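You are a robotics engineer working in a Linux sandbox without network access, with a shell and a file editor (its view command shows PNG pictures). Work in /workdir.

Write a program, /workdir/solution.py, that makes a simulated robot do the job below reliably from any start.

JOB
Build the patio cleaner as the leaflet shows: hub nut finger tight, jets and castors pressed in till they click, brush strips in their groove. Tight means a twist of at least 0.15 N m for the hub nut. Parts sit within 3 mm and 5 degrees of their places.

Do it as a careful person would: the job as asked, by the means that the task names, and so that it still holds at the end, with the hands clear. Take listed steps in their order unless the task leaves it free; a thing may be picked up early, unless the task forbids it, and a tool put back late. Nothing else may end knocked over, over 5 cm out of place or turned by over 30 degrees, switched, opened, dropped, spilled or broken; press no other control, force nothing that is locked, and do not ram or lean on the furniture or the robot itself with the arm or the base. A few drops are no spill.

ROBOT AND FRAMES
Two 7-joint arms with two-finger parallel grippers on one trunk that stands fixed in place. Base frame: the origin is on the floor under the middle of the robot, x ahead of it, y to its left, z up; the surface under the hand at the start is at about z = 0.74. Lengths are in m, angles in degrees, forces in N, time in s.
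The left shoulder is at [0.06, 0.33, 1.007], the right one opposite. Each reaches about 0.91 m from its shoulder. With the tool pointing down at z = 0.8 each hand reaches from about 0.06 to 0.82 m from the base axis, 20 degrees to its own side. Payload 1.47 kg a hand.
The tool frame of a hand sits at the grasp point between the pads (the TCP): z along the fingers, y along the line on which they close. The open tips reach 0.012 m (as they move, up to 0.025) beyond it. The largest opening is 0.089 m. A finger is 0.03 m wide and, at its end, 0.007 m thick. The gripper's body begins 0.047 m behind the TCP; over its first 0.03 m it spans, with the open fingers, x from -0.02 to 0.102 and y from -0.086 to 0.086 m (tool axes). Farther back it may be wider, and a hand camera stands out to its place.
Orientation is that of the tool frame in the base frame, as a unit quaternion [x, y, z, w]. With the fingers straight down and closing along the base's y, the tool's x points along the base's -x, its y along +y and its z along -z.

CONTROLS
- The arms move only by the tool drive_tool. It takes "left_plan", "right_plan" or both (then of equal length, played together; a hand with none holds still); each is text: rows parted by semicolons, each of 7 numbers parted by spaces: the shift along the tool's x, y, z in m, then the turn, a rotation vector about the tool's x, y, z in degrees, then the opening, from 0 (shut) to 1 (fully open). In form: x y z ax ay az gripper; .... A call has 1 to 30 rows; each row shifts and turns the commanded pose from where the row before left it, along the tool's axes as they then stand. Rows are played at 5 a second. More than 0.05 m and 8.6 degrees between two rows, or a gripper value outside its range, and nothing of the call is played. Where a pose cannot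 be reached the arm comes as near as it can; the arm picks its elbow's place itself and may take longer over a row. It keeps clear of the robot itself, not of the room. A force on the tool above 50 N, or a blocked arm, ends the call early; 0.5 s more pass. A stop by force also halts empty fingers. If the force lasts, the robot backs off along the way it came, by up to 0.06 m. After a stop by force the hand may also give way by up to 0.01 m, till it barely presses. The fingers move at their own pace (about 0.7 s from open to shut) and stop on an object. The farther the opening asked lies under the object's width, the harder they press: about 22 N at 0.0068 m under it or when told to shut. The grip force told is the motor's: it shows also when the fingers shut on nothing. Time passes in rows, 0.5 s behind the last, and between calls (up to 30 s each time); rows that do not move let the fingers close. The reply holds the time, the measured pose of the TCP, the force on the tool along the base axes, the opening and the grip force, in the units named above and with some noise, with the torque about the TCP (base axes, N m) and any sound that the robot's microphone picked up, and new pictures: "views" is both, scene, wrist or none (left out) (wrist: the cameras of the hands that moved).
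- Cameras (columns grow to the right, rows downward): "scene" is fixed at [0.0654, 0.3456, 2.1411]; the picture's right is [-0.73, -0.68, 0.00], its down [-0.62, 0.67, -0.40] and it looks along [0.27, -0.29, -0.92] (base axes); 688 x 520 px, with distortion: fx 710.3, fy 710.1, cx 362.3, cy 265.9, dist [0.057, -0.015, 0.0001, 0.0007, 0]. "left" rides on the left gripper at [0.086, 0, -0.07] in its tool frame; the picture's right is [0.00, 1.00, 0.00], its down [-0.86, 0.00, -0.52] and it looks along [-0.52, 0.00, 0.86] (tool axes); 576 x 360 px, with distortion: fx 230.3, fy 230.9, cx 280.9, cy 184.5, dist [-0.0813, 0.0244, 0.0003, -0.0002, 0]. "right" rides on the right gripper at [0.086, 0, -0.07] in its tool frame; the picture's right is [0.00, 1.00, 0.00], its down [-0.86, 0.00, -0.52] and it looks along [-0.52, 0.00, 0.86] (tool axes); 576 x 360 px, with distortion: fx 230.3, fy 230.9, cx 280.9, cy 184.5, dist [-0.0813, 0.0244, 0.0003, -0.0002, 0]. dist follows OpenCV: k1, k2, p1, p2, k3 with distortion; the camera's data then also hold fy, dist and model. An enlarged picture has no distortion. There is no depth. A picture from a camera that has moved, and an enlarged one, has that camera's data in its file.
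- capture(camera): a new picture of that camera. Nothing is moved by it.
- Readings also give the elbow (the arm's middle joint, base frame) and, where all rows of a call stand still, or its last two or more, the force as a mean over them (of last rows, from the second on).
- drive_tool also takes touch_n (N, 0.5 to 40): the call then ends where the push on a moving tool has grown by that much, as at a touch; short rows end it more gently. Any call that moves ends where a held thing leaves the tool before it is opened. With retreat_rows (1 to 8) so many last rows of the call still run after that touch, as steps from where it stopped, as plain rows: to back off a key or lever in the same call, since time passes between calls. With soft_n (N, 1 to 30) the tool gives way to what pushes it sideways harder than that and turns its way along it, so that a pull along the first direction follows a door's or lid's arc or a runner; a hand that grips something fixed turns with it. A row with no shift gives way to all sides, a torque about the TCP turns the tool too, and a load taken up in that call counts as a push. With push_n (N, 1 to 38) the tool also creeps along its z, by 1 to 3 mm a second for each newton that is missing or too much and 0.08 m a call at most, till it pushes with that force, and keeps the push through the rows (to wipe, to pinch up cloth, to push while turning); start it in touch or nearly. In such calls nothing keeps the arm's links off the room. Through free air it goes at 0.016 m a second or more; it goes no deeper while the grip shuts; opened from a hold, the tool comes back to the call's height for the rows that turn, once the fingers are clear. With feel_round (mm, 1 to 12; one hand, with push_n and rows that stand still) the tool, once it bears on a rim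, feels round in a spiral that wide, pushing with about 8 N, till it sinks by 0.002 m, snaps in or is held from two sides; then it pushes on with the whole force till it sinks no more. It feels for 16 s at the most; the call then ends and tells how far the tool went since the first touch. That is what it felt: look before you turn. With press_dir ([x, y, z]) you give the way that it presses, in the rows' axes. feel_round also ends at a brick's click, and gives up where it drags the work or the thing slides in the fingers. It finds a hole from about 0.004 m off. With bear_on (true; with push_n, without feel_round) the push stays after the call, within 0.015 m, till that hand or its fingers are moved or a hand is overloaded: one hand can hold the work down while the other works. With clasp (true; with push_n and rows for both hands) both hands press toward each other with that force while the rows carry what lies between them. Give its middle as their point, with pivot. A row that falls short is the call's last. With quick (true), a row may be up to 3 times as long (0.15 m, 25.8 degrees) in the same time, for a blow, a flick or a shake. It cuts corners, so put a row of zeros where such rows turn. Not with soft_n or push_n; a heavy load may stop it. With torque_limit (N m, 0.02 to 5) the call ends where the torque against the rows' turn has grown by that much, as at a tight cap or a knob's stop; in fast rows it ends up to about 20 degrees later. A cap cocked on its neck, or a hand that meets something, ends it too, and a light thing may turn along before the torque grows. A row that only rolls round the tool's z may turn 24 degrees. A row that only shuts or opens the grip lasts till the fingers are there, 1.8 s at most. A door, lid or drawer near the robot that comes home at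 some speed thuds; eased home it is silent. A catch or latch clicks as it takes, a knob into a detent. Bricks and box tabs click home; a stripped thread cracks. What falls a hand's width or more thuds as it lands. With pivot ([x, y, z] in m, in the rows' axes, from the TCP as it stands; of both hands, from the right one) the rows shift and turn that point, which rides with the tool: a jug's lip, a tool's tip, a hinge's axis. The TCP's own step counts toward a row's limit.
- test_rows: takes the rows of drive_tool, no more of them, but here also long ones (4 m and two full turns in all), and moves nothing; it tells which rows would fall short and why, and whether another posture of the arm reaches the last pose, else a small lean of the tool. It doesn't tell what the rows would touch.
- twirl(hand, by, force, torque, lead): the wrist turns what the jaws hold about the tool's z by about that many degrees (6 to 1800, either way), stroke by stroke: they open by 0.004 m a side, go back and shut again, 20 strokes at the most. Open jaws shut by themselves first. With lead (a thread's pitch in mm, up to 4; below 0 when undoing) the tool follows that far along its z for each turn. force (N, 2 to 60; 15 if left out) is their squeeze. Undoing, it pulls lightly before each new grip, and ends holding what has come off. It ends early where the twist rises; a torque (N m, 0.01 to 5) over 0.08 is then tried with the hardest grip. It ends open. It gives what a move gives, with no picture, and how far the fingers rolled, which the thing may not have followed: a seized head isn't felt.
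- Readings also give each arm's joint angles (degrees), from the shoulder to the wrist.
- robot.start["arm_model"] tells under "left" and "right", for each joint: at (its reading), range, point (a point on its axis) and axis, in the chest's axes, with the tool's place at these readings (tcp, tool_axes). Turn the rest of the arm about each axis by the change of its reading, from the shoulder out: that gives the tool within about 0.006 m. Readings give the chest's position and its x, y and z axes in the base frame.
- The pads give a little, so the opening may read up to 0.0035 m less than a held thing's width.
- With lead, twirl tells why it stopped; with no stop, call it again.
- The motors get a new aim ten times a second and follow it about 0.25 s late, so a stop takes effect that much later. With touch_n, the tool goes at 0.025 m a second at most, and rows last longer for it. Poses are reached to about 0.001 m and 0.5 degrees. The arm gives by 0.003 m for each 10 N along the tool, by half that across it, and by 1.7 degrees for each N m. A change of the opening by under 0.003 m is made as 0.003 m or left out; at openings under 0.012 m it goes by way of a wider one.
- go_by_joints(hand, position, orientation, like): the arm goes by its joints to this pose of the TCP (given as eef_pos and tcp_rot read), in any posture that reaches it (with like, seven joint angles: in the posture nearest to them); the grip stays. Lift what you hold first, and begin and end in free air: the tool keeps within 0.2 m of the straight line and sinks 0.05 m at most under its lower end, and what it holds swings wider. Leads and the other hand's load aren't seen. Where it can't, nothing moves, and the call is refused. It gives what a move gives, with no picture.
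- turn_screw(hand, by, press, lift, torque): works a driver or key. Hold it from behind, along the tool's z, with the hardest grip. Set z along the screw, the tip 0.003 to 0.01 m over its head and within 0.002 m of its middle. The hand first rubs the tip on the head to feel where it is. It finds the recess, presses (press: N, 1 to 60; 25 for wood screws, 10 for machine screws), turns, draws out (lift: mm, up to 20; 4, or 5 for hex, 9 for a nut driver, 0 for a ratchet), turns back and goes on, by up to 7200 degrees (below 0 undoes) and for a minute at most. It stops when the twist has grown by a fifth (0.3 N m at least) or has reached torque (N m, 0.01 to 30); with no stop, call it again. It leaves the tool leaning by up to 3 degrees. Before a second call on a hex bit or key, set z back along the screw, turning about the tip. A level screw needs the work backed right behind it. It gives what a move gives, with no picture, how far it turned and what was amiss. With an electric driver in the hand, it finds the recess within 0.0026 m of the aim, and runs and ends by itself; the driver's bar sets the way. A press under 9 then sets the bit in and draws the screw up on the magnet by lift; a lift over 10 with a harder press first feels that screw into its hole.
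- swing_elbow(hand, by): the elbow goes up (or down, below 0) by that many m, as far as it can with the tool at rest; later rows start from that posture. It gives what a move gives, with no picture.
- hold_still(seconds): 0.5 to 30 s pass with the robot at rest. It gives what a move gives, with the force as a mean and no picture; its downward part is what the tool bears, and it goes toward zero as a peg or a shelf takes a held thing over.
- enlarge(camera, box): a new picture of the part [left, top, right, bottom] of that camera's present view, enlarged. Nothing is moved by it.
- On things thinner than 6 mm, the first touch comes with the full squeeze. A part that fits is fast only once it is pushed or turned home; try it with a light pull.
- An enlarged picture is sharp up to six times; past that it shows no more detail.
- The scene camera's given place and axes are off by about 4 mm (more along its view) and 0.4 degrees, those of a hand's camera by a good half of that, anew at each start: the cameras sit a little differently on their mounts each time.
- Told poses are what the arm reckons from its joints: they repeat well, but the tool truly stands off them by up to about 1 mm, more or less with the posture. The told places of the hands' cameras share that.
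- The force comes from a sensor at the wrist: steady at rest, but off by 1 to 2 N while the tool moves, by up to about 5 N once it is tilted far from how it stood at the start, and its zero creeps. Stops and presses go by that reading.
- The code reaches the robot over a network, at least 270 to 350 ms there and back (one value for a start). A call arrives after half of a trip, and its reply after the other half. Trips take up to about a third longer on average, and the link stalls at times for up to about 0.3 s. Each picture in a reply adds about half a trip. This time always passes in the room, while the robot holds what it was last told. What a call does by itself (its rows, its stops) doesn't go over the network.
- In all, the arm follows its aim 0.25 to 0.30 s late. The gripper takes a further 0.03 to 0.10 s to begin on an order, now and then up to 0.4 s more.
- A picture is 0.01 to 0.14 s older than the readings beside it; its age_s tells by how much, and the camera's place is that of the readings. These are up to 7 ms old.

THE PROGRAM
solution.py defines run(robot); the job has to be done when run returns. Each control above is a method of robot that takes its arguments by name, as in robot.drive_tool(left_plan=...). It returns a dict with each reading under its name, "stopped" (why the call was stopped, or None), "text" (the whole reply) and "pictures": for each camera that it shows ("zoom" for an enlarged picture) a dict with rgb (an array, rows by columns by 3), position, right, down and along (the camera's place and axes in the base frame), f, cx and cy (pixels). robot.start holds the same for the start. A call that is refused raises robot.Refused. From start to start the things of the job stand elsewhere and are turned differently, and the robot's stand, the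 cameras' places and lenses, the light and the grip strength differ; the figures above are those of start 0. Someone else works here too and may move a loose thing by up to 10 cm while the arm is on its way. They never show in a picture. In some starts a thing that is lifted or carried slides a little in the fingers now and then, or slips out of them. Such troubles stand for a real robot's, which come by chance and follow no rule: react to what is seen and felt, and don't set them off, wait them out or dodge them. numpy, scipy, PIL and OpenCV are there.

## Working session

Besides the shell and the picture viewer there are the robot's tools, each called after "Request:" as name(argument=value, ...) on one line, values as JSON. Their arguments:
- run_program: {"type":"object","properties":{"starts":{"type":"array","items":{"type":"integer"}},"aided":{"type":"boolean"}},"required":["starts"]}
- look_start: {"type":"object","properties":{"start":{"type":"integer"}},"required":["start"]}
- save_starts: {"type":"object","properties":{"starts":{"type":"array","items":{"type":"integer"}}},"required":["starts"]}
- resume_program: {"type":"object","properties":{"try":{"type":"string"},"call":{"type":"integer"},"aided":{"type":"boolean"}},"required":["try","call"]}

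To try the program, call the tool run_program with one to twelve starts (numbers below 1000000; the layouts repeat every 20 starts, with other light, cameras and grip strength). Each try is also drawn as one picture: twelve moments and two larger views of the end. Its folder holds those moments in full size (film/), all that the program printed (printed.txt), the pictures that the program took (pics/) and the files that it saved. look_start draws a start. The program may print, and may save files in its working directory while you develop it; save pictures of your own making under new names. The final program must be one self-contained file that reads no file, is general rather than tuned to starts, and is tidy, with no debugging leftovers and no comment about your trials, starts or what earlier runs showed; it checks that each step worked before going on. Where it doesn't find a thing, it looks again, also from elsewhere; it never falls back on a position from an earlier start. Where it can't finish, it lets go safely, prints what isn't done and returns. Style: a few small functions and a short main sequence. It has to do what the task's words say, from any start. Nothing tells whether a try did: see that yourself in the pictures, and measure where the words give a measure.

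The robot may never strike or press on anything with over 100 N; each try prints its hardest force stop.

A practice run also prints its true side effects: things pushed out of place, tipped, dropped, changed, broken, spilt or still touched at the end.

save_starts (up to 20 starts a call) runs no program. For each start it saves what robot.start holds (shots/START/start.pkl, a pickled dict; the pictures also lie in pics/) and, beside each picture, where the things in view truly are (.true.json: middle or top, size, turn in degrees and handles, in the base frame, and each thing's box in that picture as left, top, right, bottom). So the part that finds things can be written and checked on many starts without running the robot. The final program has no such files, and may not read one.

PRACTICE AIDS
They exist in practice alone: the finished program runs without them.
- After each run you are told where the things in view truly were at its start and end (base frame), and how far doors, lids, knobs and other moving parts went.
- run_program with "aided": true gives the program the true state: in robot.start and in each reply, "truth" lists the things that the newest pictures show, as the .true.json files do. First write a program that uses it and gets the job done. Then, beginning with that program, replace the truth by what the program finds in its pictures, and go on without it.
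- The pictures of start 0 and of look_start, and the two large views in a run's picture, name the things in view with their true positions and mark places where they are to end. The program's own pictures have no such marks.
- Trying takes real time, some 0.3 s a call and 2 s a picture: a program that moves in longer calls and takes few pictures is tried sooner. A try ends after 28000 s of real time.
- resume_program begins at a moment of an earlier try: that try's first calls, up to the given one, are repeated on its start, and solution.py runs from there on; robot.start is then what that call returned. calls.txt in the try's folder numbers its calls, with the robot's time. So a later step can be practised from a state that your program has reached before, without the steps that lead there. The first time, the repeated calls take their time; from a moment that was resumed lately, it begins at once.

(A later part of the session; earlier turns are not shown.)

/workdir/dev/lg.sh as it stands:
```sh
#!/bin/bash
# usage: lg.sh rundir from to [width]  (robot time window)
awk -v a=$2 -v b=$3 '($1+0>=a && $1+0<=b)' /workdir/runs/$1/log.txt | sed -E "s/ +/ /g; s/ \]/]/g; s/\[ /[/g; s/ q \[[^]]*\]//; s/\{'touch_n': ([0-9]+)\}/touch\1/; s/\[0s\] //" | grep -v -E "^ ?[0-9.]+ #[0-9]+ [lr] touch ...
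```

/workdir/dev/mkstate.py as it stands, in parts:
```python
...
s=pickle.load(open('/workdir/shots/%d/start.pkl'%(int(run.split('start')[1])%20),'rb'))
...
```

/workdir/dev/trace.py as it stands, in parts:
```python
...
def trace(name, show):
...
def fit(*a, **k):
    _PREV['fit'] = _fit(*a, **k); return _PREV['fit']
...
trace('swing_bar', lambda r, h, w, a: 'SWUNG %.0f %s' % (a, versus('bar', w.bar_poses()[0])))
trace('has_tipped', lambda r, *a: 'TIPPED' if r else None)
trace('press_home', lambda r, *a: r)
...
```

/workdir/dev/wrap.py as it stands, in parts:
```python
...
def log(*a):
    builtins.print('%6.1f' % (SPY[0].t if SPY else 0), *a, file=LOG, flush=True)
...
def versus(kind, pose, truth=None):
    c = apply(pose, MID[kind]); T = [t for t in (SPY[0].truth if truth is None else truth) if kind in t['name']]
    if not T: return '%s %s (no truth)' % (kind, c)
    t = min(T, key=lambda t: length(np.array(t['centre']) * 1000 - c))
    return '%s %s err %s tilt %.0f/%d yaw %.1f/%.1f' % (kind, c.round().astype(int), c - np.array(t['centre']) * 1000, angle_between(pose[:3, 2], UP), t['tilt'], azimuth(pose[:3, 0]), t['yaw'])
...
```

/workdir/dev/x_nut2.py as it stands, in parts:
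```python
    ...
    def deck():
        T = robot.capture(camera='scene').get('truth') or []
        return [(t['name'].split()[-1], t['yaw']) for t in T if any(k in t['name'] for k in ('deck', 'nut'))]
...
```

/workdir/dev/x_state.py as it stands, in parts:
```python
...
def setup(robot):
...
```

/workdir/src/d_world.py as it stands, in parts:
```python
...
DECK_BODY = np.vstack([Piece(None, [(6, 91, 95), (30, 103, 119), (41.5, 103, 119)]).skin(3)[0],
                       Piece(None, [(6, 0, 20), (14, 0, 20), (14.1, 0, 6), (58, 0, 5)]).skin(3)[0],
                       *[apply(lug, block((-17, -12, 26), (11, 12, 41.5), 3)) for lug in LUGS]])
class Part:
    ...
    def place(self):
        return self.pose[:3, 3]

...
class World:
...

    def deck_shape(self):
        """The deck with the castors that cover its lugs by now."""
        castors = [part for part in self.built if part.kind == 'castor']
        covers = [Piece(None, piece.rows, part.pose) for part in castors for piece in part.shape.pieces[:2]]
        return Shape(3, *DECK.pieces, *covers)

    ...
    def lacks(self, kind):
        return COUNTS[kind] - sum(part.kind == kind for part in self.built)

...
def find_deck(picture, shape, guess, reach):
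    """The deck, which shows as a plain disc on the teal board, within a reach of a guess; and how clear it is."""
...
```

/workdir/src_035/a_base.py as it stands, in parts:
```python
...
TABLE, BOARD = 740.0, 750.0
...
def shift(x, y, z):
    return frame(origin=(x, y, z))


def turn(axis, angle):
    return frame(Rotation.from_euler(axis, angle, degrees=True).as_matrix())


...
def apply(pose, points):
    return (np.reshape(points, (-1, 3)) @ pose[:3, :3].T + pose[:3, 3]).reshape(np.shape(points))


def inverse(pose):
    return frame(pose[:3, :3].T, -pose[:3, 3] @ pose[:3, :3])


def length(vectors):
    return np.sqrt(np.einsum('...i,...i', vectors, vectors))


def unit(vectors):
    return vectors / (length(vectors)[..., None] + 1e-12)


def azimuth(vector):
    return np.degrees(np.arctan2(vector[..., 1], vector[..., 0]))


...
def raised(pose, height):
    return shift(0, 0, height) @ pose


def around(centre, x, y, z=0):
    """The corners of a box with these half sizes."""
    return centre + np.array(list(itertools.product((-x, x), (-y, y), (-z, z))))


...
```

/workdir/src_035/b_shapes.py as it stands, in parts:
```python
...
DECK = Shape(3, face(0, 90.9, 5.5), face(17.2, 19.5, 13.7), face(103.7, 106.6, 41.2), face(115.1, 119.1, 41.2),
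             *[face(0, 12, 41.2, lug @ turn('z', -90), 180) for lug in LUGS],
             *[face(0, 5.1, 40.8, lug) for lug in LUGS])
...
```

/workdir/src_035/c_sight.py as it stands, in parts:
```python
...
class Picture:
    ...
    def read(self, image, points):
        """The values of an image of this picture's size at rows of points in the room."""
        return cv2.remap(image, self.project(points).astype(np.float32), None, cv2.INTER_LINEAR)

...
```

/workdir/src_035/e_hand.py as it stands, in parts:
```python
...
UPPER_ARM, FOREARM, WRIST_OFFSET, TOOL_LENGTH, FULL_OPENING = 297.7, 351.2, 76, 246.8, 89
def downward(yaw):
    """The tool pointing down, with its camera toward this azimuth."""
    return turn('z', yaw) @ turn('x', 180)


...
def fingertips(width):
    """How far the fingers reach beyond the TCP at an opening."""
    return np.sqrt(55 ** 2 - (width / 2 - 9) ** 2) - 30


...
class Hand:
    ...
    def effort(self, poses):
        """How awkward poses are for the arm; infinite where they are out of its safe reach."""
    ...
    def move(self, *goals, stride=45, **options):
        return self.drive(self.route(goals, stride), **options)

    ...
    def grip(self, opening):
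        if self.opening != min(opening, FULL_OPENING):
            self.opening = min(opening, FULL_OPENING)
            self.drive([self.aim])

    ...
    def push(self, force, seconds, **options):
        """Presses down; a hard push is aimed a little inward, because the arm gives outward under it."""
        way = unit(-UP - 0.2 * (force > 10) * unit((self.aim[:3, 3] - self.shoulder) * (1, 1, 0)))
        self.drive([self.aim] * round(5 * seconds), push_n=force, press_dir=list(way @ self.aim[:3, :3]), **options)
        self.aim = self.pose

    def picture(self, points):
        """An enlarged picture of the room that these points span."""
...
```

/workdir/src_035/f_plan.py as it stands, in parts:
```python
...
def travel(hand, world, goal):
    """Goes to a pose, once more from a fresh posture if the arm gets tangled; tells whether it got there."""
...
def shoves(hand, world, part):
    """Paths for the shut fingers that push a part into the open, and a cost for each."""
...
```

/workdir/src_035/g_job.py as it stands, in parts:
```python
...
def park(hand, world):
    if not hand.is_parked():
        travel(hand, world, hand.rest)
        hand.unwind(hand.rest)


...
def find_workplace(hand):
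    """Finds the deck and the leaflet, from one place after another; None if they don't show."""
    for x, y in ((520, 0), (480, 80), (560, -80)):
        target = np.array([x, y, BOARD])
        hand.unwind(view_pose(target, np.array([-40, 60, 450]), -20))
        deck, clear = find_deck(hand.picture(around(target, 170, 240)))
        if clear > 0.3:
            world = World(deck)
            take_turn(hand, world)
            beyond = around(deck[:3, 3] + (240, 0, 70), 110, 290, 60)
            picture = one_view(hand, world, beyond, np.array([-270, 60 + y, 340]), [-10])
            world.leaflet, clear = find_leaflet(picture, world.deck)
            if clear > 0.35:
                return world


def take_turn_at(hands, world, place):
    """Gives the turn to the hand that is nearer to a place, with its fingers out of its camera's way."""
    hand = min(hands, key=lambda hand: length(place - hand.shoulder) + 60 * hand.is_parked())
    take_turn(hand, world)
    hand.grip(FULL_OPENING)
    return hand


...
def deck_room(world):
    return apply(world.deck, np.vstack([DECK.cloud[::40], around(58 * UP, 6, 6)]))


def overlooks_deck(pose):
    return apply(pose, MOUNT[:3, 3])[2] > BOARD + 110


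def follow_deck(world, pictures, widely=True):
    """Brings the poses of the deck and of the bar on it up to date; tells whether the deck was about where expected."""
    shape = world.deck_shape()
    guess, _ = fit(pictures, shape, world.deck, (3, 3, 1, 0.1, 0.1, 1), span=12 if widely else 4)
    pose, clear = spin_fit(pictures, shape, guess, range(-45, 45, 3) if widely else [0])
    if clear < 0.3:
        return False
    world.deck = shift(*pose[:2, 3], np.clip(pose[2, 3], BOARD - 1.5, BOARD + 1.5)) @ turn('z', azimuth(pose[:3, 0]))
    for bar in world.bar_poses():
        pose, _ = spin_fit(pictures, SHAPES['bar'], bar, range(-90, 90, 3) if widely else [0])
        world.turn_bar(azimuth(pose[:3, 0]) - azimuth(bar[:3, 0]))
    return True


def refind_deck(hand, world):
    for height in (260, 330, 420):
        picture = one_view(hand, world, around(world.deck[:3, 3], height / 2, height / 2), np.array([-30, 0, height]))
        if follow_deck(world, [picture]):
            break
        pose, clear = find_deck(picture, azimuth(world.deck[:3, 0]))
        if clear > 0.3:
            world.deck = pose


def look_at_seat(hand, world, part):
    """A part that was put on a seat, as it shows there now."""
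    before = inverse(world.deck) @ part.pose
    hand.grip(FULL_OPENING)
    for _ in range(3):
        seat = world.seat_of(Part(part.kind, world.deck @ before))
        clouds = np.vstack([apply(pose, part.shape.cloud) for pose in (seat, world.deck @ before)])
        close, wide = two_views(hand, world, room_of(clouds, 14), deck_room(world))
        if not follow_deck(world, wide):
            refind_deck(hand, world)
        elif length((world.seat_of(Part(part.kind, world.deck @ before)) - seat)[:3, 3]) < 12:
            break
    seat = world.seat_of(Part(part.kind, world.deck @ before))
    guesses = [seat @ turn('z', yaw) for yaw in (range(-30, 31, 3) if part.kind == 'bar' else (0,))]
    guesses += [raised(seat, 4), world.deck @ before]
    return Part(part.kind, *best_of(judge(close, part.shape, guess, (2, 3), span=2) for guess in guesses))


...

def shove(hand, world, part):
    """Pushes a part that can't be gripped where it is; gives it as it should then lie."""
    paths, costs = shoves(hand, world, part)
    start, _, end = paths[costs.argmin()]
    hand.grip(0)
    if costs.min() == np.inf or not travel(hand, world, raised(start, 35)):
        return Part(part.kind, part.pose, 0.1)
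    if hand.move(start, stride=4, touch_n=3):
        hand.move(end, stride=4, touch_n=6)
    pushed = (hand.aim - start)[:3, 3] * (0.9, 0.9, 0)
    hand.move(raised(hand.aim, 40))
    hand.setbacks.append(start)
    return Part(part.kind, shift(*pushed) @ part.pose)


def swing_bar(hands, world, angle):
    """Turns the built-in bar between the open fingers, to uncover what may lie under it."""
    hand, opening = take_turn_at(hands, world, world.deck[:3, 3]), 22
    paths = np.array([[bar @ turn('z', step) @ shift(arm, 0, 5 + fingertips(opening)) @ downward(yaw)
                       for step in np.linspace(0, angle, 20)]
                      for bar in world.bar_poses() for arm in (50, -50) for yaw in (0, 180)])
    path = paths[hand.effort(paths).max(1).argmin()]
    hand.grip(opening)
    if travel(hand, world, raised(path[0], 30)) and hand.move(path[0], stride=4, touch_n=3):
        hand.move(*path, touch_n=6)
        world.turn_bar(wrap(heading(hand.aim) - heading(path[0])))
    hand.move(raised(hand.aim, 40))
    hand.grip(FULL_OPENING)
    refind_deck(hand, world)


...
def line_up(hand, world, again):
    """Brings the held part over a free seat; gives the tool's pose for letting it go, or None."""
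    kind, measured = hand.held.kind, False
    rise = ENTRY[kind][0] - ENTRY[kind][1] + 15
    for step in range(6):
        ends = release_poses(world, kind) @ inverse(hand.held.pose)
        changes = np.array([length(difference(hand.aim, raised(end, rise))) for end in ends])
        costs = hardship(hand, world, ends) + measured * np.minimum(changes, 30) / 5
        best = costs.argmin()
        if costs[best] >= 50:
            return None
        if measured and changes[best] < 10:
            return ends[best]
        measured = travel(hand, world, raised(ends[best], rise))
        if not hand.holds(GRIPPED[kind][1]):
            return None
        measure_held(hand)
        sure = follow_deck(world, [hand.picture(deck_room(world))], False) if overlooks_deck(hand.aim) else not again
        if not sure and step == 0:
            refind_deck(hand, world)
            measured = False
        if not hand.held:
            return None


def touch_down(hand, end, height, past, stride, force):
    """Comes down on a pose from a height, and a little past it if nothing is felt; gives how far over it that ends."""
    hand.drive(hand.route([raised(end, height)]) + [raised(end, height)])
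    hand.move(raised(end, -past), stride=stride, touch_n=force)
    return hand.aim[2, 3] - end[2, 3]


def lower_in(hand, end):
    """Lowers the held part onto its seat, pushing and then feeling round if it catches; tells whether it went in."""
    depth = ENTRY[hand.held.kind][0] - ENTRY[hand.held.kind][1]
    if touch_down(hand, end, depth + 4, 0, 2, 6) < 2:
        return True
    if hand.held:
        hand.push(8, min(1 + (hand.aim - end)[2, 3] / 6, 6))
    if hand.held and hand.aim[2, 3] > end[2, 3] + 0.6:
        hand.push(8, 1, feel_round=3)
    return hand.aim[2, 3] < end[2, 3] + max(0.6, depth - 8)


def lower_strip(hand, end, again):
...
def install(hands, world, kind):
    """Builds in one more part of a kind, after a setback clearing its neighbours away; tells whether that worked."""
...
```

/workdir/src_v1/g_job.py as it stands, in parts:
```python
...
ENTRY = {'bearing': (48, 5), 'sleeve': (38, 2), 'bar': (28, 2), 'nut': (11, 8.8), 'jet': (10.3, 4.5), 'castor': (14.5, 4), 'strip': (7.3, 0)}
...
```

View /workdir/pics/a.png

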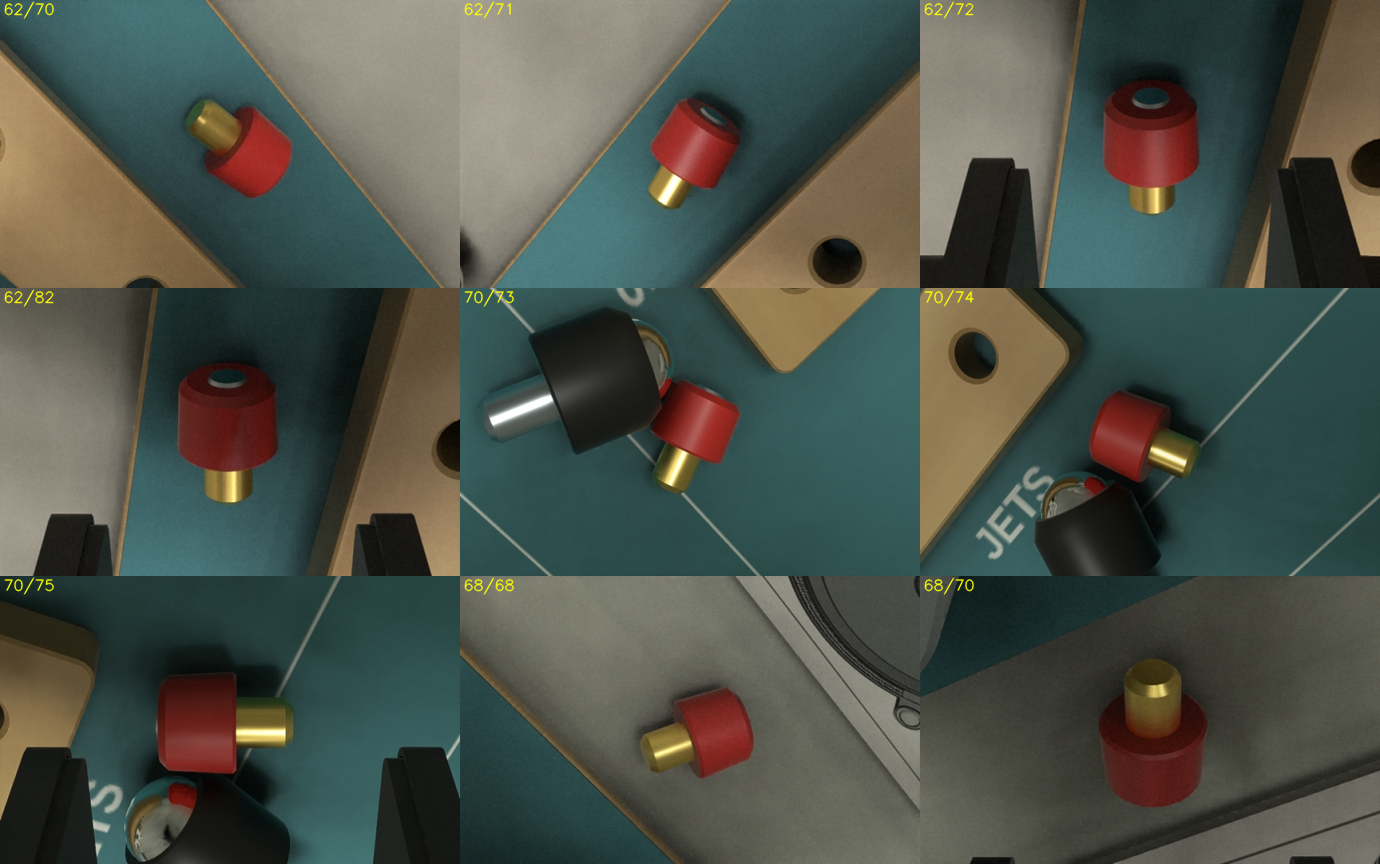

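```bash
cd /workdir && export OMP_NUM_THREADS=1; python3 - <<'E'
p='/workdir/src/g_job.py'; s=open(p).read()
def rep(a,b):
    global s
    assert s.count(a)==1,(s.count(a),a); s=s.replace(a,b)
rep("deck, clear = find_deck(hand.picture(around(target, 170, 240)))",
    "deck, clear = find_deck(hand.picture(around(target, 170, 240)), DECK, shift(520, 0, BOARD), 250)")
rep('''def follow_deck(world, pictures, widely=True):
    """Brings the poses of the deck and of the bar on it up to date; tells whether the deck was about where expected."""
    shape = world.deck_shape()
    guess, _ = fit(pictures, shape, world.deck, (3, 3, 1, 0.1, 0.1, 1), span=12 if widely else 4)
''','''def follow_deck(world, pictures, guess, widely=True):
    """Brings the poses of the deck and of the bar on it up to date; tells whether the deck was near the guess."""
    shape = world.deck_shape()
    guess, _ = fit(pictures, shape, guess, (3, 3, 1, 0.1, 0.1, 1), span=12 if widely else 4)
''')
rep('''        if follow_deck(world, [picture]):
            break
        pose, clear = find_deck(picture, azimuth(world.deck[:3, 0]))
        if clear > 0.3:
            world.deck = pose
''','''        if (follow_deck(world, [picture], world.deck)
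                or follow_deck(world, [picture], find_deck(picture, world.deck_shape(), world.deck, 130)[0])):
            break
''')
rep("if not follow_deck(world, wide):","if not follow_deck(world, wide, world.deck):")
rep('''        sure = follow_deck(world, [hand.picture(deck_room(world))], False) if overlooks_deck(hand.aim) else not again
''','''        sure = not again
        if overlooks_deck(hand.aim):
            sure = follow_deck(world, [hand.picture(deck_room(world))], world.deck, widely=False)
''')
rep('''    depth = ENTRY[hand.held.kind][0] - ENTRY[hand.held.kind][1]
    if touch_down(hand, end, depth + 4, 0, 2, 6) < 2:
        return True
    if hand.held:
        hand.push(8, min(1 + (hand.aim - end)[2, 3] / 6, 6))
    if hand.held and hand.aim[2, 3] > end[2, 3] + 0.6:
        hand.push(8, 1, feel_round=3)
    return hand.aim[2, 3] < end[2, 3] + max(0.6, depth - 8)
''','''    depth = ENTRY[hand.held.kind][0] - ENTRY[hand.held.kind][1]
    entered = end[2, 3] + depth - 4.5
    if touch_down(hand, end, depth + 4, 0, 2, 6) < 2:
        return True
    if hand.held:
        hand.push(8, min(1 + (hand.aim - end)[2, 3] / 6, 6))
    if hand.held and hand.aim[2, 3] > entered:
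        hand.push(8, 1, feel_round=3)
    return hand.aim[2, 3] < entered
''')
old=s[s.index('def shove(hand'):s.index('def swing_bar(')]
rep(old,'''def sweep(hand, world, start, end, force):
    """Sets the shut fingers down and pushes with them along the table; gives how far they went."""
    hand.grip(0)
    if not travel(hand, world, raised(start, 35)):
        return np.zeros(3)
    if hand.move(start, stride=4, touch_n=3):
        hand.move(end, stride=4, touch_n=force)
    pushed = (hand.aim - start)[:3, 3] * (1, 1, 0)
    hand.move(raised(hand.aim, 40))
    return pushed


def shove(hand, world, part):
    """Pushes a part that can't be gripped where it is; gives it as it should then lie."""
    paths, costs = shoves(hand, world, part)
    if costs.min() == np.inf:
        return Part(part.kind, part.pose, 0.1)
    start, _, end = paths[costs.argmin()]
    hand.setbacks.append(start)
    return Part(part.kind, shift(*0.9 * sweep(hand, world, start, end, 6)) @ part.pose)


def shift_deck(hands, world, part):
    """Pushes the deck by its hub a little away from a part that lies under it, but never far from its place."""
    hand, middle = take_turn_at(hands, world, world.deck[:3, 3]), world.deck[:3, 3]
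    way = (world.board[:3, 3] + 30 * unit(middle - part.middle) - middle) * (1, 1, 0)
    hub, radius = shift(*middle) @ turn('z', azimuth(way)), 6 if world.lacks('nut') else 14
    starts = np.array([hub @ shift(-12 - radius, 0, 50 + fingertips(0)) @ downward(roll) for roll in (90, -90)])
    start = starts[hand.effort(starts).argmin()]
    sweep(hand, world, start, shift(*way + 5 * unit(way)) @ start, 15)
    hand.grip(FULL_OPENING)
    refind_deck(hand, world)


''')
rep('''        swing_bar(hands, world, angle)
    else:
''','''        swing_bar(hands, world, angle)
    elif attempt % 4 < 3 and world.is_under_deck(part):
        shift_deck(hands, world, part)
    else:
''')
open(p,'w').write(s)
p='/workdir/src/d_world.py'; s=open(p).read()
rep('''    def deck_shape(self):''','''    def is_under_deck(self, part):
        """Whether a part has rolled under the deck's rim or a lug."""
        middle = apply(inverse(self.deck), part.middle)
        return length(middle[:2]) > 100 and middle[2] < 20 and length((DECK_BODY - middle)[:, :2]).min() < 7

    def deck_shape(self):''')
open(p,'w').write(s)
p='/workdir/dev/trace.py'; s=open(p).read()
rep("trace('has_tipped'","trace('shift_deck', lambda r, h, w, p: 'SHIFTED %s' % versus('deck', w.deck))\ntrace('has_tipped'")
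open(p,'w').write(s)
E
cat > /tmp/fd2.py <<'E'
exec(open('/workdir/dev/pt.py').read().split("if __name__")[0])
ds=sorted(glob.glob('/workdir/runs/03[345]_start*'))+sorted(glob.glob('/workdir/runs/03[012]_start*'))
def one(d):
    f=sorted(glob.glob(d+'/z*.pkl'))
    if not f: return ''
    p=zp(os.path.basename(d),int(f[0][-7:-4])); t=tr(p,'deck')
    pose,clear=find_deck(p,DECK,shift(520,0,BOARD),250)
    return '%s %s e%s y%.0f/%s c%.2f'%(d[-11:],pose[:2,3].round(),(pose[:2,3]-np.array(t['centre'][:2])*1000).round() if t else None,azimuth(pose[:3,0]),t and t['yaw'],clear)
with Pool(2) as P: print('\n'.join(P.map(one,ds[:48])))
E
python3 /tmp/fd2.py; cat dev/mkstate.py; grep -n "def setup" -A25 dev/x_state.py | cut -c1-200
```

```text
033_start40 [549. -49.] e[4. 1.] y0/-90.0 c0.53
033_start41 [448.   1.] e[3. 1.] y-0/-90.0 c0.54
033_start42 [445. -50.] e[ 0. -0.] y0/-90.0 c0.52
033_start43 [599.   1.] e[4. 1.] y0/-90.0 c0.49
033_start44 [496. 100.] e[ 1. -0.] y0/-90.0 c0.55
033_start45 [597. -48.] e[2. 2.] y0/-90.0 c0.48
033_start47 [547.  50.] e[ 2. -0.] y0/-90.0 c0.57
033_start48 [492. -97.] e[-3.  3.] y0/-90.0 c0.55
033_start51 [545.  -2.] e[ 0. -2.] y0/-90.0 c0.52
033_start53 [493.   2.] e[-2.  2.] y0/-90.0 c0.48
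033_start54 [497.  49.] e[ 2. -1.] y0/-90.0 c0.56
033_start59 [495.   2.] e[0. 2.] y-0/-90.0 c0.56
034_start46 [497.  -2.] e[ 2. -2.] y-0/-90.0 c0.54
034_start49 [494.  99.] e[-1. -1.] y0/-90.0 c0.45
034_start50 [496.  -0.] e[ 1. -0.] y-0/-90.0 c0.57
034_start52 [445. -53.] e[ 0. -3.] y0/-90.0 c0.53
034_start55 [444. -98.] e[-1.  2.] y0/-90.0 c0.52
034_start57 [546.  51.] e[1. 1.] y0/-90.0 c0.51
034_start58 [ 496. -100.] e[ 1. -0.] y0/-90.0 c0.43
034_start63 [593.   0.] e[-2.  0.] y0/-90.0 c0.56
034_start71 [548.   1.] e[3. 1.] y-0/-90.0 c0.47
034_start73 [494.   0.] e[-1.  0.] y-0/-90.0 c0.49
034_start74 [495.  50.] e[-0. -0.] y0/-90.0 c0.55
034_start96 [547.  50.] e[2. 0.] y0/-90.0 c0.52
035_start60 [542. -52.] e[-3. -2.] y0/-90.0 c0.55
035_start61 [446.   1.] e[1. 1.] y0/-90.0 c0.49
035_start62 [445. -47.] e[-0.  3.] y-0/-90.0 c0.49
035_start64 [494.  97.] e[-1. -3.] y0/-90.0 c0.49
035_start65 [595. -52.] e[ 0. -2.] y0/-90.0 c0.57
035_start66 [492.  -0.] e[-3. -0.] y-0/-90.0 c0.52
035_start67 [549.  50.] e[ 4. -0.] y0/-90.0 c0.53
035_start68 [494. -97.] e[-1.  3.] y-0/-90.0 c0.49
035_start69 [496. 102.] e[1. 2.] y0/-90.0 c0.55
035_start70 [498.   4.] e[3. 4.] y0/-90.0 c0.54
035_start78 [ 500. -103.] e[ 5. -3.] y-0/-90.0 c0.56
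035_start79 [490.   3.] e[-5.  3.] y-0/-90.0 c0.54
030_start39 [490.   7.] e[ 0. -0.] y27/-153.0 c0.68
031_start39 [563. 241.] e[ 73. 234.] y-21/-153.0 c0.17
032_start39 [479.   1.] e[-11.  -6.] y30/-153.0 c0.33
import pickle,sys,numpy as np
run,f=sys.argv[1:3]; st=pickle.load(open(f'/workdir/runs/{run}/{f}.pkl','rb'))
if 'cal' not in st:
    import glob
    st['cal']=pickle.load(open(sorted(glob.glob(f'/workdir/runs/{run}/state*.pkl'))[-1],'rb'))['cal']
s=pickle.load(open('/workdir/shots/%d/start.pkl'%(int(run.split('start')[1])%20),'rb'))
st['lens']={k:{a:b for a,b in s['pictures'][k].items() if a!='rgb'} for k in ('left','right')}
open('/workdir/dev/x_state.py','w').write('''
STATE = pickle.loads(%r)
def setup(robot):
    robot = Spy(robot); st = STATE
    robot.start = dict(robot.start, pictures={k: dict(v, rgb=np.zeros((360, 576, 3))) for k, v in st['lens'].items()})
    left, right = hands = Hand(robot, 'left'), Hand(robot, 'right')
    left.other, right.other = right, left
    world = World(st['board']); world.leaflet = st['leaflet']; world.deck = st['deck']
    world.loose = [Part(*p) for p in st['loose']]; world.built = [Part(*p) for p in st['built']]
    for h, (m, g) in zip(hands, st['cal']): h.mount, h.grey = m, g
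    return hands, world
'''%pickle.dumps(st))
3:def setup(robot):
4-    robot = Spy(robot); st = STATE
5-    robot.start = dict(robot.start, pictures={k: dict(v, rgb=np.zeros((360, 576, 3))) for k, v in st['lens'].items()})
6-    left, right = hands = Hand(robot, 'left'), Hand(robot, 'right')
7-    left.other, right.other = right, left
8-    world = World(st['board']); world.leaflet = st['leaflet']; world.deck = st['deck']
9-    world.loose = [Part(*p) for p in st['loose']]; world.built = [Part(*p) for p in st['built']]
10-    for h, (m, g) in zip(hands, st['cal']): h.mount, h.grey = m, g
11-    return hands, world
```

```bash
cd /workdir && sed -i 's/DECK, shift(520, 0, BOARD), 250)/DECK, shift(520, 0, BOARD), 200)/' src/g_job.py && python3 dev/mkstate.py 035_start68 insp105 && cat > dev/x_exp.py <<'E'
def run(robot):
    hands, world = setup(robot)
    try:
        for kind in ('jet', 'castor'):
            install(hands, world, kind)
        for hand in hands: park(hand, world)
    except Exception:
        import traceback; log(traceback.format_exc())
E
dev/mk.sh src/[a-g]_*.py dev/wrap.py dev/trace.py dev/x_state.py dev/x_exp.py; sed -n 390,397p runs/035_start68/calls.txt
```

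```text
390 1083.8 s drive_tool
391 1084.2 s enlarge
392 1092.3 s drive_tool
393 1092.8 s enlarge
394 1096.0 s drive_tool
395 1096.4 s enlarge
396 1100.8 s drive_tool
397 1102.6 s drive_tool
```

Request:
resume_program(try="035_start68", call=394, aided=true)

```text
start 68: the program ran to its end; ended at 2240 s after 486 calls; force stops 0; side effects: patio castor0 on the floor; picture: runs/036_start68/film.png
truly, at the start (base frame, m): ball bearing middle [0.315, -0.284, 0.753], turned -30.0 degrees; nylon sleeve middle [0.517, -0.409, 0.755], turned 83.0 degrees; spray bar middle [0.427, -0.35, 0.758], turned -90.0 degrees; brush strip middle [0.387, 0.174, 0.766], turned -93.0 degrees; brush strip middle [0.446, 0.14, 0.766], turned -90.0 degrees; brush strip middle [0.508, 0.14, 0.766], turned -90.0 degrees; brush strip middle [0.62, 0.208, 0.764], turned -178.0 degrees; hub nut middle [0.363, -0.416, 0.757], turned 113.0 degrees; water jet middle [0.652, -0.19, 0.749], turned -26.0 degrees; water jet middle [0.467, -0.366, 0.759], turned -33.0 degrees; ball castor middle [0.468, -0.296, 0.765], turned -157.0 degrees; ball castor middle [0.524, -0.265, 0.764], turned -90.0 degrees; ball castor middle [0.603, -0.354, 0.763], turned 180.0 degrees; ball castor middle [0.563, -0.5, 0.753], turned -85.0 degrees; cleaner deck middle [0.495, -0.1, 0.779], turned -90.0 degrees; cleaner job board middle [0.475, -0.1, 0.754], turned -90.0 degrees
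truly, at the end (base frame, m): ball bearing middle [0.495, -0.102, 0.765], turned -30.0 degrees; nylon sleeve middle [0.495, -0.102, 0.775], turned 99.0 degrees; spray bar middle [0.494, -0.101, 0.788], turned 92.0 degrees; brush strip middle [0.387, 0.174, 0.766], turned -93.0 degrees; brush strip middle [0.446, 0.14, 0.766], turned -90.0 degrees; brush strip middle [0.508, 0.14, 0.766], turned -90.0 degrees; brush strip middle [0.62, 0.208, 0.764], turned -178.0 degrees; hub nut middle [0.494, -0.102, 0.804], turned 160.0 degrees; water jet middle [0.497, -0.184, 0.798], turned 121.0 degrees; water jet middle [0.495, -0.22, 0.759], turned 67.0 degrees; ball castor middle [-0.113, -0.622, 0.013], turned 90.0 degrees; ball castor middle [0.524, -0.265, 0.764], turned -90.0 degrees; ball castor middle [0.458, -0.508, 0.753], turned -150.0 degrees; ball castor middle [0.563, -0.5, 0.753], turned -85.0 degrees
```

```bash
cd /workdir; dev/lg.sh 036_start68 0 3000 190 | head -80
```

```text
1104.2 inspect z2 #5 [1s] jet [494 -219 760] err [-0.7 0.7 0.6] tilt 93/93 yaw 65.2/67.0 q0.70
1104.2 choose_way z2 #5 [1s] NONE
1115.1 #8 r touch3 [494.4 -126.2 827.3] w0.0 F [-0.2 0. 0.8] ['touched']
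1121.6 follow_deck z3 #12 [2s] True deck [494 -101 779] err [-0. 0.8 0.] tilt 0/0 yaw 1.1/-89.0
1121.6 shift_deck z3 #12 [2s] SHIFTED deck [494 -101 779] err [-0. 0.8 0.] tilt 0/0 yaw 1.1/-89.0
1132.4 inspect z5 #16 [1s] jet [494 -219 760] err [-0.5 0.7 0.6] tilt 93/93 yaw 65.3/67.0 q0.70
1132.4 choose_way z5 #16 [1s] NONE
1143.1 #19 r touch3 [493.3 -126.8 827.4] w0.0 F [-0.4 0.1 0.6] ['touched']
1150.2 follow_deck z6 #23 [2s] True deck [494 -101 779] err [-0.3 1. -0.3] tilt 0/0 yaw 1.2/-89.0
1150.2 shift_deck z6 #23 [3s] SHIFTED deck [494 -101 779] err [-0.3 1. -0.3] tilt 0/0 yaw 1.2/-89.0
1161.6 inspect z8 #27 [1s] jet [494 -219 759] err [-0.7 0.6 0.5] tilt 93/93 yaw 65.4/67.0 q0.71
1161.6 choose_way z8 #27 [2s] NONE
1172.8 #30 r touch3 [494.2 -126.9 826.8] w0.0 F [0.7 -1.2 0.8] ['touched']
1180.0 follow_deck z9 #34 [2s] True deck [494 -102 779] err [0.1 0.2 -0.1] tilt 0/0 yaw 1.1/-89.0
1180.0 shift_deck z9 #34 [3s] SHIFTED deck [494 -102 779] err [0.1 0.2 -0.1] tilt 0/0 yaw 1.1/-89.0
1191.1 inspect z11 #38 [1s] jet [494 -219 759] err [-0.8 0.8 0.] tilt 93/93 yaw 66.0/67.0 q0.68
1191.1 choose_way z11 #38 [1s] NONE
1191.1 shove z11 #38 [1s] jet from [492.8 -218.6 759.1] by [0. 0. 0.] q0.1
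1202.7 scan z13 #42 [3s] cas(542,310)0.55 str(458,140)0.53 str(520,141)0.50 cas(604,-362)0.49 str(399,174)0.48 cas(529,-264)0.45 str(624,196)0.41 cas(569,-498)0.38 jet(492,-218)0.10
1212.0 inspect z15 #46 [1s] jet [494 -219 759] err [-0.7 0.7 0.1] tilt 93/93 yaw 65.4/67.0 q0.70
1212.0 choose_way z15 #46 [1s] NONE
1222.7 #49 r touch3 [493.7 -126.5 826.8] w0.0 F [0.1 -0.3 0.5] ['touched']
1229.6 follow_deck z16 #53 [2s] True deck [494 -101 779] err [-0.2 0.8 -0.2] tilt 0/0 yaw 1.1/-89.0
1229.6 shift_deck z16 #53 [2s] SHIFTED deck [494 -101 779] err [-0.2 0.8 -0.2] tilt 0/0 yaw 1.1/-89.0
1240.5 inspect z18 #57 [1s] jet [494 -220 759] err [-0.7 0.4 0.1] tilt 93/93 yaw 65.5/67.0 q0.72
1240.5 choose_way z18 #57 [2s] NONE
1251.7 #60 r touch3 [492.9 -127. 826.8] w0.0 F [0.1 0. 0.6] ['touched']
1258.2 follow_deck z19 #64 [2s] True deck [494 -101 779] err [-0.1 0.5 -0.1] tilt 0/0 yaw 1.2/-89.0
1258.2 shift_deck z19 #64 [3s] SHIFTED deck [494 -101 779] err [-0.1 0.5 -0.1] tilt 0/0 yaw 1.2/-89.0
1269.3 inspect z21 #68 [1s] jet [494 -219 759] err [-0.9 0.7 0.1] tilt 93/93 yaw 65.6/67.0 q0.70
1269.3 choose_way z21 #68 [1s] NONE
1280.1 #71 r touch3 [493.4 -127.6 826.4] w0.0 F [0.1 -0.2 0.2] ['touched']
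1287.4 follow_deck z22 #75 [2s] True deck [494 -101 779] err [-0.3 0.6 -0.3] tilt 0/0 yaw 1.1/-89.0
1287.4 shift_deck z22 #75 [3s] SHIFTED deck [494 -101 779] err [-0.3 0.6 -0.3] tilt 0/0 yaw 1.1/-89.0
1298.6 inspect z24 #79 [1s] jet [494 -219 759] err [-0.8 0.8 -0.] tilt 93/93 yaw 65.5/67.0 q0.70
1298.6 choose_way z24 #79 [1s] NONE
1298.6 shove z24 #79 [1s] jet from [492.8 -218.6 759.1] by [0. 0. 0.] q0.1
1310.7 scan z26 #83 [3s] cas(542,310)0.55 str(458,140)0.53 str(520,141)0.50 cas(604,-362)0.49 str(399,174)0.48 cas(529,-264)0.42 str(624,196)0.41 cas(569,-498)0.38 jet(492,-218)0.10
1319.9 inspect z28 #87 [1s] jet [494 -219 759] err [-0.8 0.5 0.2] tilt 93/93 yaw 65.4/67.0 q0.70
1319.9 choose_way z28 #87 [2s] NONE
1331.4 #90 r touch3 [493.5 -127.9 826.2] w0.0 F [0.3 -0.3 -0.2] ['touched']
1338.5 follow_deck z29 #94 [2s] True deck [494 -101 779] err [0. 0.7 0.1] tilt 0/0 yaw 1.1/-89.0
1338.5 shift_deck z29 #94 [2s] SHIFTED deck [494 -101 779] err [0. 0.7 0.1] tilt 0/0 yaw 1.1/-89.0
1349.4 inspect z31 #98 [1s] jet [494 -219 759] err [-0.9 0.8 -0.3] tilt 93/93 yaw 65.7/67.0 q0.70
1349.4 choose_way z31 #98 [2s] NONE
1360.5 #101 r touch3 [493.9 -127.7 826.4] w0.0 F [-0.1 -0.7 0.2] ['touched']
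1366.9 follow_deck z32 #105 [2s] True deck [494 -102 779] err [-0.1 0.5 -0.2] tilt 0/0 yaw 1.0/-89.0
1366.9 shift_deck z32 #105 [3s] SHIFTED deck [494 -102 779] err [-0.1 0.5 -0.2] tilt 0/0 yaw 1.0/-89.0
1378.0 inspect z34 #109 [1s] jet [494 -219 759] err [-0.6 0.6 0.2] tilt 93/93 yaw 65.6/67.0 q0.70
1378.0 choose_way z34 #109 [1s] NONE
1388.9 #112 r touch3 [493. -127. 826.7] w0.0 F [-0.5 0. 0.6] ['touched']
1395.8 follow_deck z35 #116 [2s] True deck [494 -101 779] err [-0. 0.6 -0.1] tilt 0/0 yaw 1.1/-89.0
1395.8 shift_deck z35 #116 [2s] SHIFTED deck [494 -101 779] err [-0. 0.6 -0.1] tilt 0/0 yaw 1.1/-89.0
1406.8 inspect z37 #120 [1s] jet [494 -219 759] err [-0.8 0.8 -0.3] tilt 93/93 yaw 65.5/67.0 q0.69
1406.8 choose_way z37 #120 [2s] NONE
1406.8 shove z37 #120 [1s] jet from [492.8 -218.5 758.8] by [0. 0. 0.] q0.1
1419.0 scan z39 #124 [3s] cas(542,310)0.55 str(458,140)0.53 str(520,141)0.50 cas(529,-264)0.50 cas(604,-362)0.49 str(399,174)0.48 str(624,196)0.41 cas(569,-498)0.38 jet(492,-218)0.10
1428.3 inspect z41 #128 [1s] jet [494 -219 759] err [-0.7 0.9 -0.2] tilt 93/93 yaw 65.5/67.0 q0.70
1428.3 choose_way z41 #128 [1s] NONE
1439.2 #131 r touch3 [492.7 -127. 826.8] w0.0 F [-0.5 -0.1 0.7] ['touched']
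1445.8 follow_deck z42 #135 [2s] True deck [494 -101 779] err [-0. 0.7 -0.3] tilt 0/0 yaw 1.1/-89.0
1445.8 shift_deck z42 #135 [2s] SHIFTED deck [494 -101 779] err [-0. 0.7 -0.3] tilt 0/0 yaw 1.1/-89.0
1456.5 inspect z44 #139 [1s] jet [494 -219 759] err [-0.5 0.8 -0.2] tilt 93/93 yaw 65.5/67.0 q0.72
1456.5 choose_way z44 #139 [1s] NONE
1467.3 #142 r touch3 [493.6 -127. 827.] w0.0 F [-0.6 0.1 0.8] ['touched']
1474.6 follow_deck z45 #146 [2s] True deck [494 -102 779] err [-0. 0.4 -0.2] tilt 0/0 yaw 1.1/-89.0
1474.6 shift_deck z45 #146 [2s] SHIFTED deck [494 -102 779] err [-0. 0.4 -0.2] tilt 0/0 yaw 1.1/-89.0
1485.4 inspect z47 #150 [1s] jet [494 -219 759] err [-0.6 0.7 0.1] tilt 93/93 yaw 65.9/67.0 q0.70
1485.4 choose_way z47 #150 [2s] NONE
1496.9 #153 r touch3 [493.5 -127.8 826.4] w0.0 F [-0.1 0. 0.1] ['touched']
1504.0 follow_deck z48 #157 [2s] True deck [494 -101 779] err [-0. 0.7 -0.1] tilt 0/0 yaw 1.1/-89.0
1504.0 shift_deck z48 #157 [2s] SHIFTED deck [494 -101 779] err [-0. 0.7 -0.1] tilt 0/0 yaw 1.1/-89.0
1514.8 inspect z50 #161 [1s] jet [494 -219 759] err [-0.8 0.8 0.1] tilt 93/93 yaw 65.5/67.0 q0.72
1514.8 choose_way z50 #161 [1s] NONE
1514.8 shove z50 #161 [1s] jet from [492.8 -218.6 759.2] by [0. 0. 0.] q0.1
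1525.6 scan z52 #165 [2s] cas(542,310)0.55 str(458,140)0.53 str(520,141)0.50 cas(604,-362)0.49 str(399,174)0.48 cas(529,-264)0.45 str(624,196)0.41 cas(569,-498)0.38 jet(492,-218)0.10
1525.6 install z52 #165 [83s] ======== jet False
1546.3 inspect z54 #173 [1s] castor [536 306 753] err [0.3 0.6 -0.4] tilt 90/90 yaw -59.6/-59.0 q0.53
1546.3 choose_way z54 #174 [2s] c20.4 l [532 303 769] lean 0 cam-0 roll 34 w26+10 in hand [0. -0. 16.9] RELAY l [529 305 770] lean 0 cam-0 roll 33
1564.1 pick z55 #182 ok w25.2 fit q0.66 d [-0. -0.4 -0. -0.1 0.1 0.4]
```

```bash
cd /workdir && dev/lg.sh 036_start68 1540 3000 200 | cut -c1-200 | head -80
```

```text
1546.3 inspect z54 #173 [1s] castor [536 306 753] err [0.3 0.6 -0.4] tilt 90/90 yaw -59.6/-59.0 q0.53
1546.3 choose_way z54 #174 [2s] c20.4 l [532 303 769] lean 0 cam-0 roll 34 w26+10 in hand [0. -0. 16.9] RELAY l [529 305 770] lean 0 cam-0 roll 33
1564.1 pick z55 #182 ok w25.2 fit q0.66 d [-0. -0.4 -0. -0.1 0.1 0.4]
1571.7 #184 l touch3 [455.3 304.9 769.4] w25.2 F [0.2 0. -1.2] ['touched']
1576.6 lay_down z55 #187 [1s] castor [464.8 310.4 752.5] tilt 90 l [455 305 849] lean 0 cam-0 roll 34
1587.7 inspect z57 #192 [2s] castor [460 308 753] err [0.5 0.7 -0.4] tilt 90/90 yaw -60.2/-60.0 q0.51
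1587.7 choose_way z57 #193 [2s] c22.6 l [455 305 769] lean 0 cam+0 roll 33 w26+10 in hand [-0. 0. 16.9] RELAY l [455 305 770] lean 0 cam-0 roll 34
1604.2 pick z58 #201 ok w25.2 fit q0.65 d [-0.2 -0.3 0. -0.1 0.1 0.3]
1612.3 #203 l touch3 [566.4 80.2 779.7] w25.2 F [0.2 0.1 -1.3] ['touched']
1617.3 lay_down z58 #206 [1s] castor [577.4 80.3 762.5] tilt 90 l [566 80 860] lean 0 cam+0 roll 26
1627.7 inspect z60 #211 [2s] castor [572 81 763] err [0.3 0.6 0.3] tilt 90/90 yaw -90.5/-90.0 q0.53
1627.7 choose_way z60 #212 [4s] c26.3 l [567 81 780] lean 0 cam+0 roll 26 w26+10 in hand [-0. 0. 16.9] RELAY l [566 81 780] lean 0 cam+0 roll 26
1646.9 pick z61 #220 ok w25.2 fit q0.70 d [-0.1 -0.4 -0.2 -0. 0.2 0.7]
1656.9 #222 l touch3 [346.9 349.6 771.3] w25.2 F [0. -0.1 -0.7] ['touched']
1661.9 lay_down z61 #225 [1s] castor [341.4 359.1 752.5] tilt 90 l [347 350 851] lean 0 cam+0 roll 116
1677.7 inspect z63 #230 [2s] castor [344 355 753] err [0.3 0.7 0.1] tilt 90/90 yaw 29.2/30.0 q0.56
1677.7 choose_way z63 #231 [2s] c27.6 l [347 350 770] lean 0 cam+0 roll -65 w26+10 in hand [0. 0. 16.9] RELAY l [347 350 770] lean 0 cam-0 roll -64
1697.0 pick z64 #239 ok w23.6 fit q0.61 d [-0.6 -0.2 -0. -0. -0. 0.3]
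1705.7 #242 l touch3 [604.1 303.2 780.9] w23.6 F [0.1 0.4 -1.2] ['touched']
1710.7 lay_down z64 #245 [1s] castor [609.6 312.8 752.6] tilt 90 l [604 303 861] lean 0 cam-0 roll -117
1721.8 inspect z66 #250 [2s] castor [606 308 753] err [0.3 1.6 -0.3] tilt 90/90 yaw -30.4/-30.0 q0.61
1721.8 choose_way z66 #251 [2s] c31.2 l [604 303 770] lean 0 cam-0 roll 62 w26+10 in hand [-0. 0. 16.9] RELAY l [603 305 770] lean 0 cam+0 roll 33
1738.4 pick z67 #259 ok w25.2 fit q0.67 d [0. -0.4 -0. -0.2 0.1 0.2]
1746.7 #261 l touch3 [529.5 304.7 769.1] w25.2 F [0.3 0.4 -1.9] ['touched']
1751.6 lay_down z67 #264 [1s] castor [539. 310.2 752.6] tilt 90 l [529 305 849] lean 0 cam-0 roll 33
1763.0 inspect z69 #269 [2s] castor [534 307 753] err [0.2 0.4 -0.4] tilt 90/90 yaw -60.6/-60.0 q0.53
1763.0 choose_way z69 #270 [2s] c36.2 l [530 305 769] lean 0 cam+0 roll 32 w26+10 in hand [-0. -0. 16.9] RELAY l [418 37 780] lean 0 cam-0 roll 9
1779.8 pick z70 #278 ok w25.2 fit q0.66 d [-0.1 -0.4 0.1 -0.1 0.1 0.7]
1793.2 lay_down z70 #283 [1s] castor [427.7 31.3 762.6] tilt 90 l [418 37 860] lean 0 cam-0 roll 9
1804.7 inspect z72 #288 [2s] castor [422 34 763] err [0.5 1. 0.5] tilt 90/90 yaw -120.4/-120.0 q0.57
1814.8 choose_way z72 #291 [2s] c36.5 r [418 37 780] lean 0 cam+0 roll 104 w26+10 in hand [-0. 0. 16.9] RELAY r [383 -368 780] lean 0 cam-0 roll 67
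1831.3 pick z73 #299 ok w25.2 fit q0.61 d [-0.7 0.2 -0.1 -0. -0. 0.7]
1850.7 lay_down z73 #308 [1s] castor [377.6 -377.1 762.6] tilt 90 r [383 -368 860] lean 0 cam-0 roll 67
1860.4 inspect z75 #313 [1s] castor [380 -373 763] err [0.3 -0.5 0.] tilt 90/90 yaw 149.8/150.0 q0.58
1860.4 choose_way z75 #314 [2s] c38.4 r [383 -369 780] lean 0 cam+0 roll 67 w26+10 in hand [0. -0. 16.9] RELAY r [419 -412 780] lean 0 cam-0 roll 103
1878.4 pick z76 #322 ok w25.6 fit q0.61 d [-0.1 0.3 -0. 0. -0. -0.3]
1894.6 lay_down z76 #327 [1s] castor [460.9 -495.8 752.6] tilt 90 r [455 -505 850] lean 0 cam-0 roll -96
1905.5 inspect z78 #332 [1s] castor [458 -500 753] err [0.3 0.6 -0.2] tilt 90/90 yaw -29.5/-30.0 q0.63
1905.5 choose_way z78 #333 [2s] c40.0 r [456 -505 770] lean 0 cam+0 roll 84 w26+10 in hand [0. -0. 16.9] RELAY r [456 -547 770] lean 0 cam+0 roll -61
1921.7 pick z79 #341 ok w25.2 fit q0.66 d [0.3 -0.3 -0.2 -0. 0. -0.1]
1928.0 #343 r touch3 [383.6 -550.9 789.9] w0.0 F [0.3 0.9 8.8] ['touched']
1928.0 lay_down z79 #343 [1s] LOST
1944.0 scan z81 #352 [5s] cas(402,-535)0.59 str(458,140)0.53 str(520,141)0.50 cas(604,-362)0.49 str(399,174)0.48 cas(529,-264)0.45 str(624,196)0.41 cas(569,-498)0.38 jet(492,-218)0.10
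1955.4 inspect z83 #356 [2s] castor [396 -539 753] err [0.5 -0.4 -0.1] tilt 90/90 yaw -59.4/-60.0 q0.60
1955.4 choose_way z83 #357 [2s] c42.9 r [392 -542 770] lean 0 cam+0 roll 63 w26+10 in hand [0. -0. 16.9] RELAY r [381 -550 770] lean 0 cam-0 roll 64
1973.3 pick z84 #365 ok w25.2 fit q0.65 d [0. 0.1 -0.1 -0. 0. -0.5]
1976.0 #366 r {} [408.9 -376.3 859.1] w0.0 F [0. 0.3 0.3] ['heard: thud', 'stopped in row 6 (right hand): the held thing left the tool; the commanded pose is now the measured one']
1976.0 travel z84 #366 SHORT r [419 -280 810] lean 0 cam-0 roll 52 miss [-9.7 -96. 49.2 -0.2 -0. -11.1]
1976.0 lay_down z84 #366 [1s] LOST
1977.8 #367 r {} [409.1 -376.2 859.5] w88.8 F [-0.2 0. 0.7] ['heard: thud, thud']
1985.6 scan z86 #371 [4s] str(458,140)0.53 str(520,141)0.50 cas(604,-362)0.49 str(399,174)0.48 jet(492,-218)0.46 cas(529,-264)0.45 str(624,196)0.41 cas(569,-498)0.38
1996.6 inspect z88 #375 [2s] castor [603 -354 763] err [0.2 0.3 -0.] tilt 90/90 yaw -179.8/180.0 q0.63
1996.6 choose_way z88 #376 [1s] c50.4 r [613 -354 779] lean 0 cam+0 roll 3 w42+10 in hand [-10. -5.3 15.7] RELAY r [466 -418 779] lean 0 cam+0 roll 12
2013.5 pick z89 #384 ok w42.0 fit q0.62 d [-0.1 -0.2 0.4 0.1 0. 0.4]
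2021.5 #386 r touch3 [466.7 -417.8 779.6] w42.0 F [0.3 0.2 0.5] ['touched']
2026.5 lay_down z89 #389 [1s] castor [456.7 -423.6 762.5] tilt 90 r [467 -418 860] lean 0 cam-0 roll 12
2037.0 inspect z91 #394 [2s] castor [456 -418 763] err [0.2 -0.4 0.1] tilt 90/90 yaw 179.6/179.0 q0.59
2037.0 choose_way z91 #395 [2s] c47.5 r [456 -413 780] lean 0 cam+0 roll -79 w26+10 in hand [-0. 0. 16.9] RELAY r [419 -280 780] lean 0 cam+0 roll 52
2053.6 pick z92 #403 ok w25.2 fit q0.70 d [-0.2 0.1 -0.2 0.1 -0. -0.1]
2064.8 #405 r touch3 [418.9 -279.4 780.] w25.2 F [0.2 0.5 0.7] ['touched']
2070.0 lay_down z92 #408 [1s] castor [424.5 -269.9 762.6] tilt 90 r [419 -279 860] lean 0 cam+0 roll 52
2081.8 inspect z94 #413 [2s] castor [421 -276 763] err [-0.2 0.2 -0.1] tilt 90/90 yaw -29.8/-30.0 q0.61
2081.8 choose_way z94 #414 [3s] c49.4 r [418 -280 780] lean 0 cam+0 roll 52 w26+10 in hand [0. 0. 16.9] RELAY r [419 -280 780] lean 0 cam+0 roll 52
2099.1 pick z95 #422 ok w25.2 fit q0.67 d [0.4 0.1 -0.3 -0.1 0.1 0.]
2112.4 lay_down z95 #427 [1s] castor [391.7 -369. 762.6] tilt 90 r [381 -369 860] lean 0 cam+0 roll 7
2122.8 inspect z97 #432 [2s] castor [386 -370 763] err [0.2 0.4 -0.1] tilt 90/90 yaw -89.6/-90.0 q0.61
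2122.8 choose_way z97 #433 [2s] c67.0 r [381 -370 780] lean 0 cam+0 roll 7 w26+10 in hand [0. 0. 16.9] RELAY r [381 -369 780] lean 0 cam+0 roll 7
2140.4 pick z98 #441 ok w25.2 fit q0.69 d [-0.2 -0.2 -0.1 -0. 0.3 -0.3]
2148.2 #443 r touch3 [381.3 -279.2 780.] w25.2 F [-0.1 0.5 1.1] ['touched']
2153.7 lay_down z98 #446 [1s] castor [392.3 -279.4 762.6] tilt 90 r [381 -279 860] lean 0 cam+0 roll -9
2163.9 inspect z100 #451 [2s] castor [386 -280 763] err [0.2 0.2 -0.2] tilt 90/90 yaw -89.9/-90.0 q0.60
2163.9 choose_way z100 #452 [3s] c69.6 r [381 -280 780] lean 0 cam+0 roll -9 w26+10 in hand [0. -0. 16.9] RELAY r [381 -279 780] lean 0 cam-0 roll -9
2182.1 pick z101 #460 ok w25.2 fit q0.69 d [-0.2 -0. -0.2 0. 0.2 -0.4]
2194.8 lay_down z101 #465 [1s] castor [390.4 -508.7 752.6] tilt 90 r [381 -503 850] lean 0 cam-0 roll -2
2206.1 inspect z103 #470 [2s] castor [385 -506 753] err [0.6 0.2 -0.5] tilt 90/90 yaw -120.1/-120.0 q0.60
2206.1 choose_way z103 #471 [2s] c71.4 r [380 -503 769] lean 0 cam+0 roll -2 w26+10 in hand [-0. -0. 16.9] RELAY r [381 -503 770] lean 0 cam-0 roll -2
2222.4 pick z104 #479 ok w25.2 fit q0.70 d [-0. 0.1 -0.2 0.1 0.1 0.1]
2235.2 lay_down z104 #484 [1s] castor [460.9 -512.2 752.6] tilt 90 r [455 -503 850] lean 0 cam-0 roll -36
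2235.2 install z104 #484 [80s] ======== castor False
```

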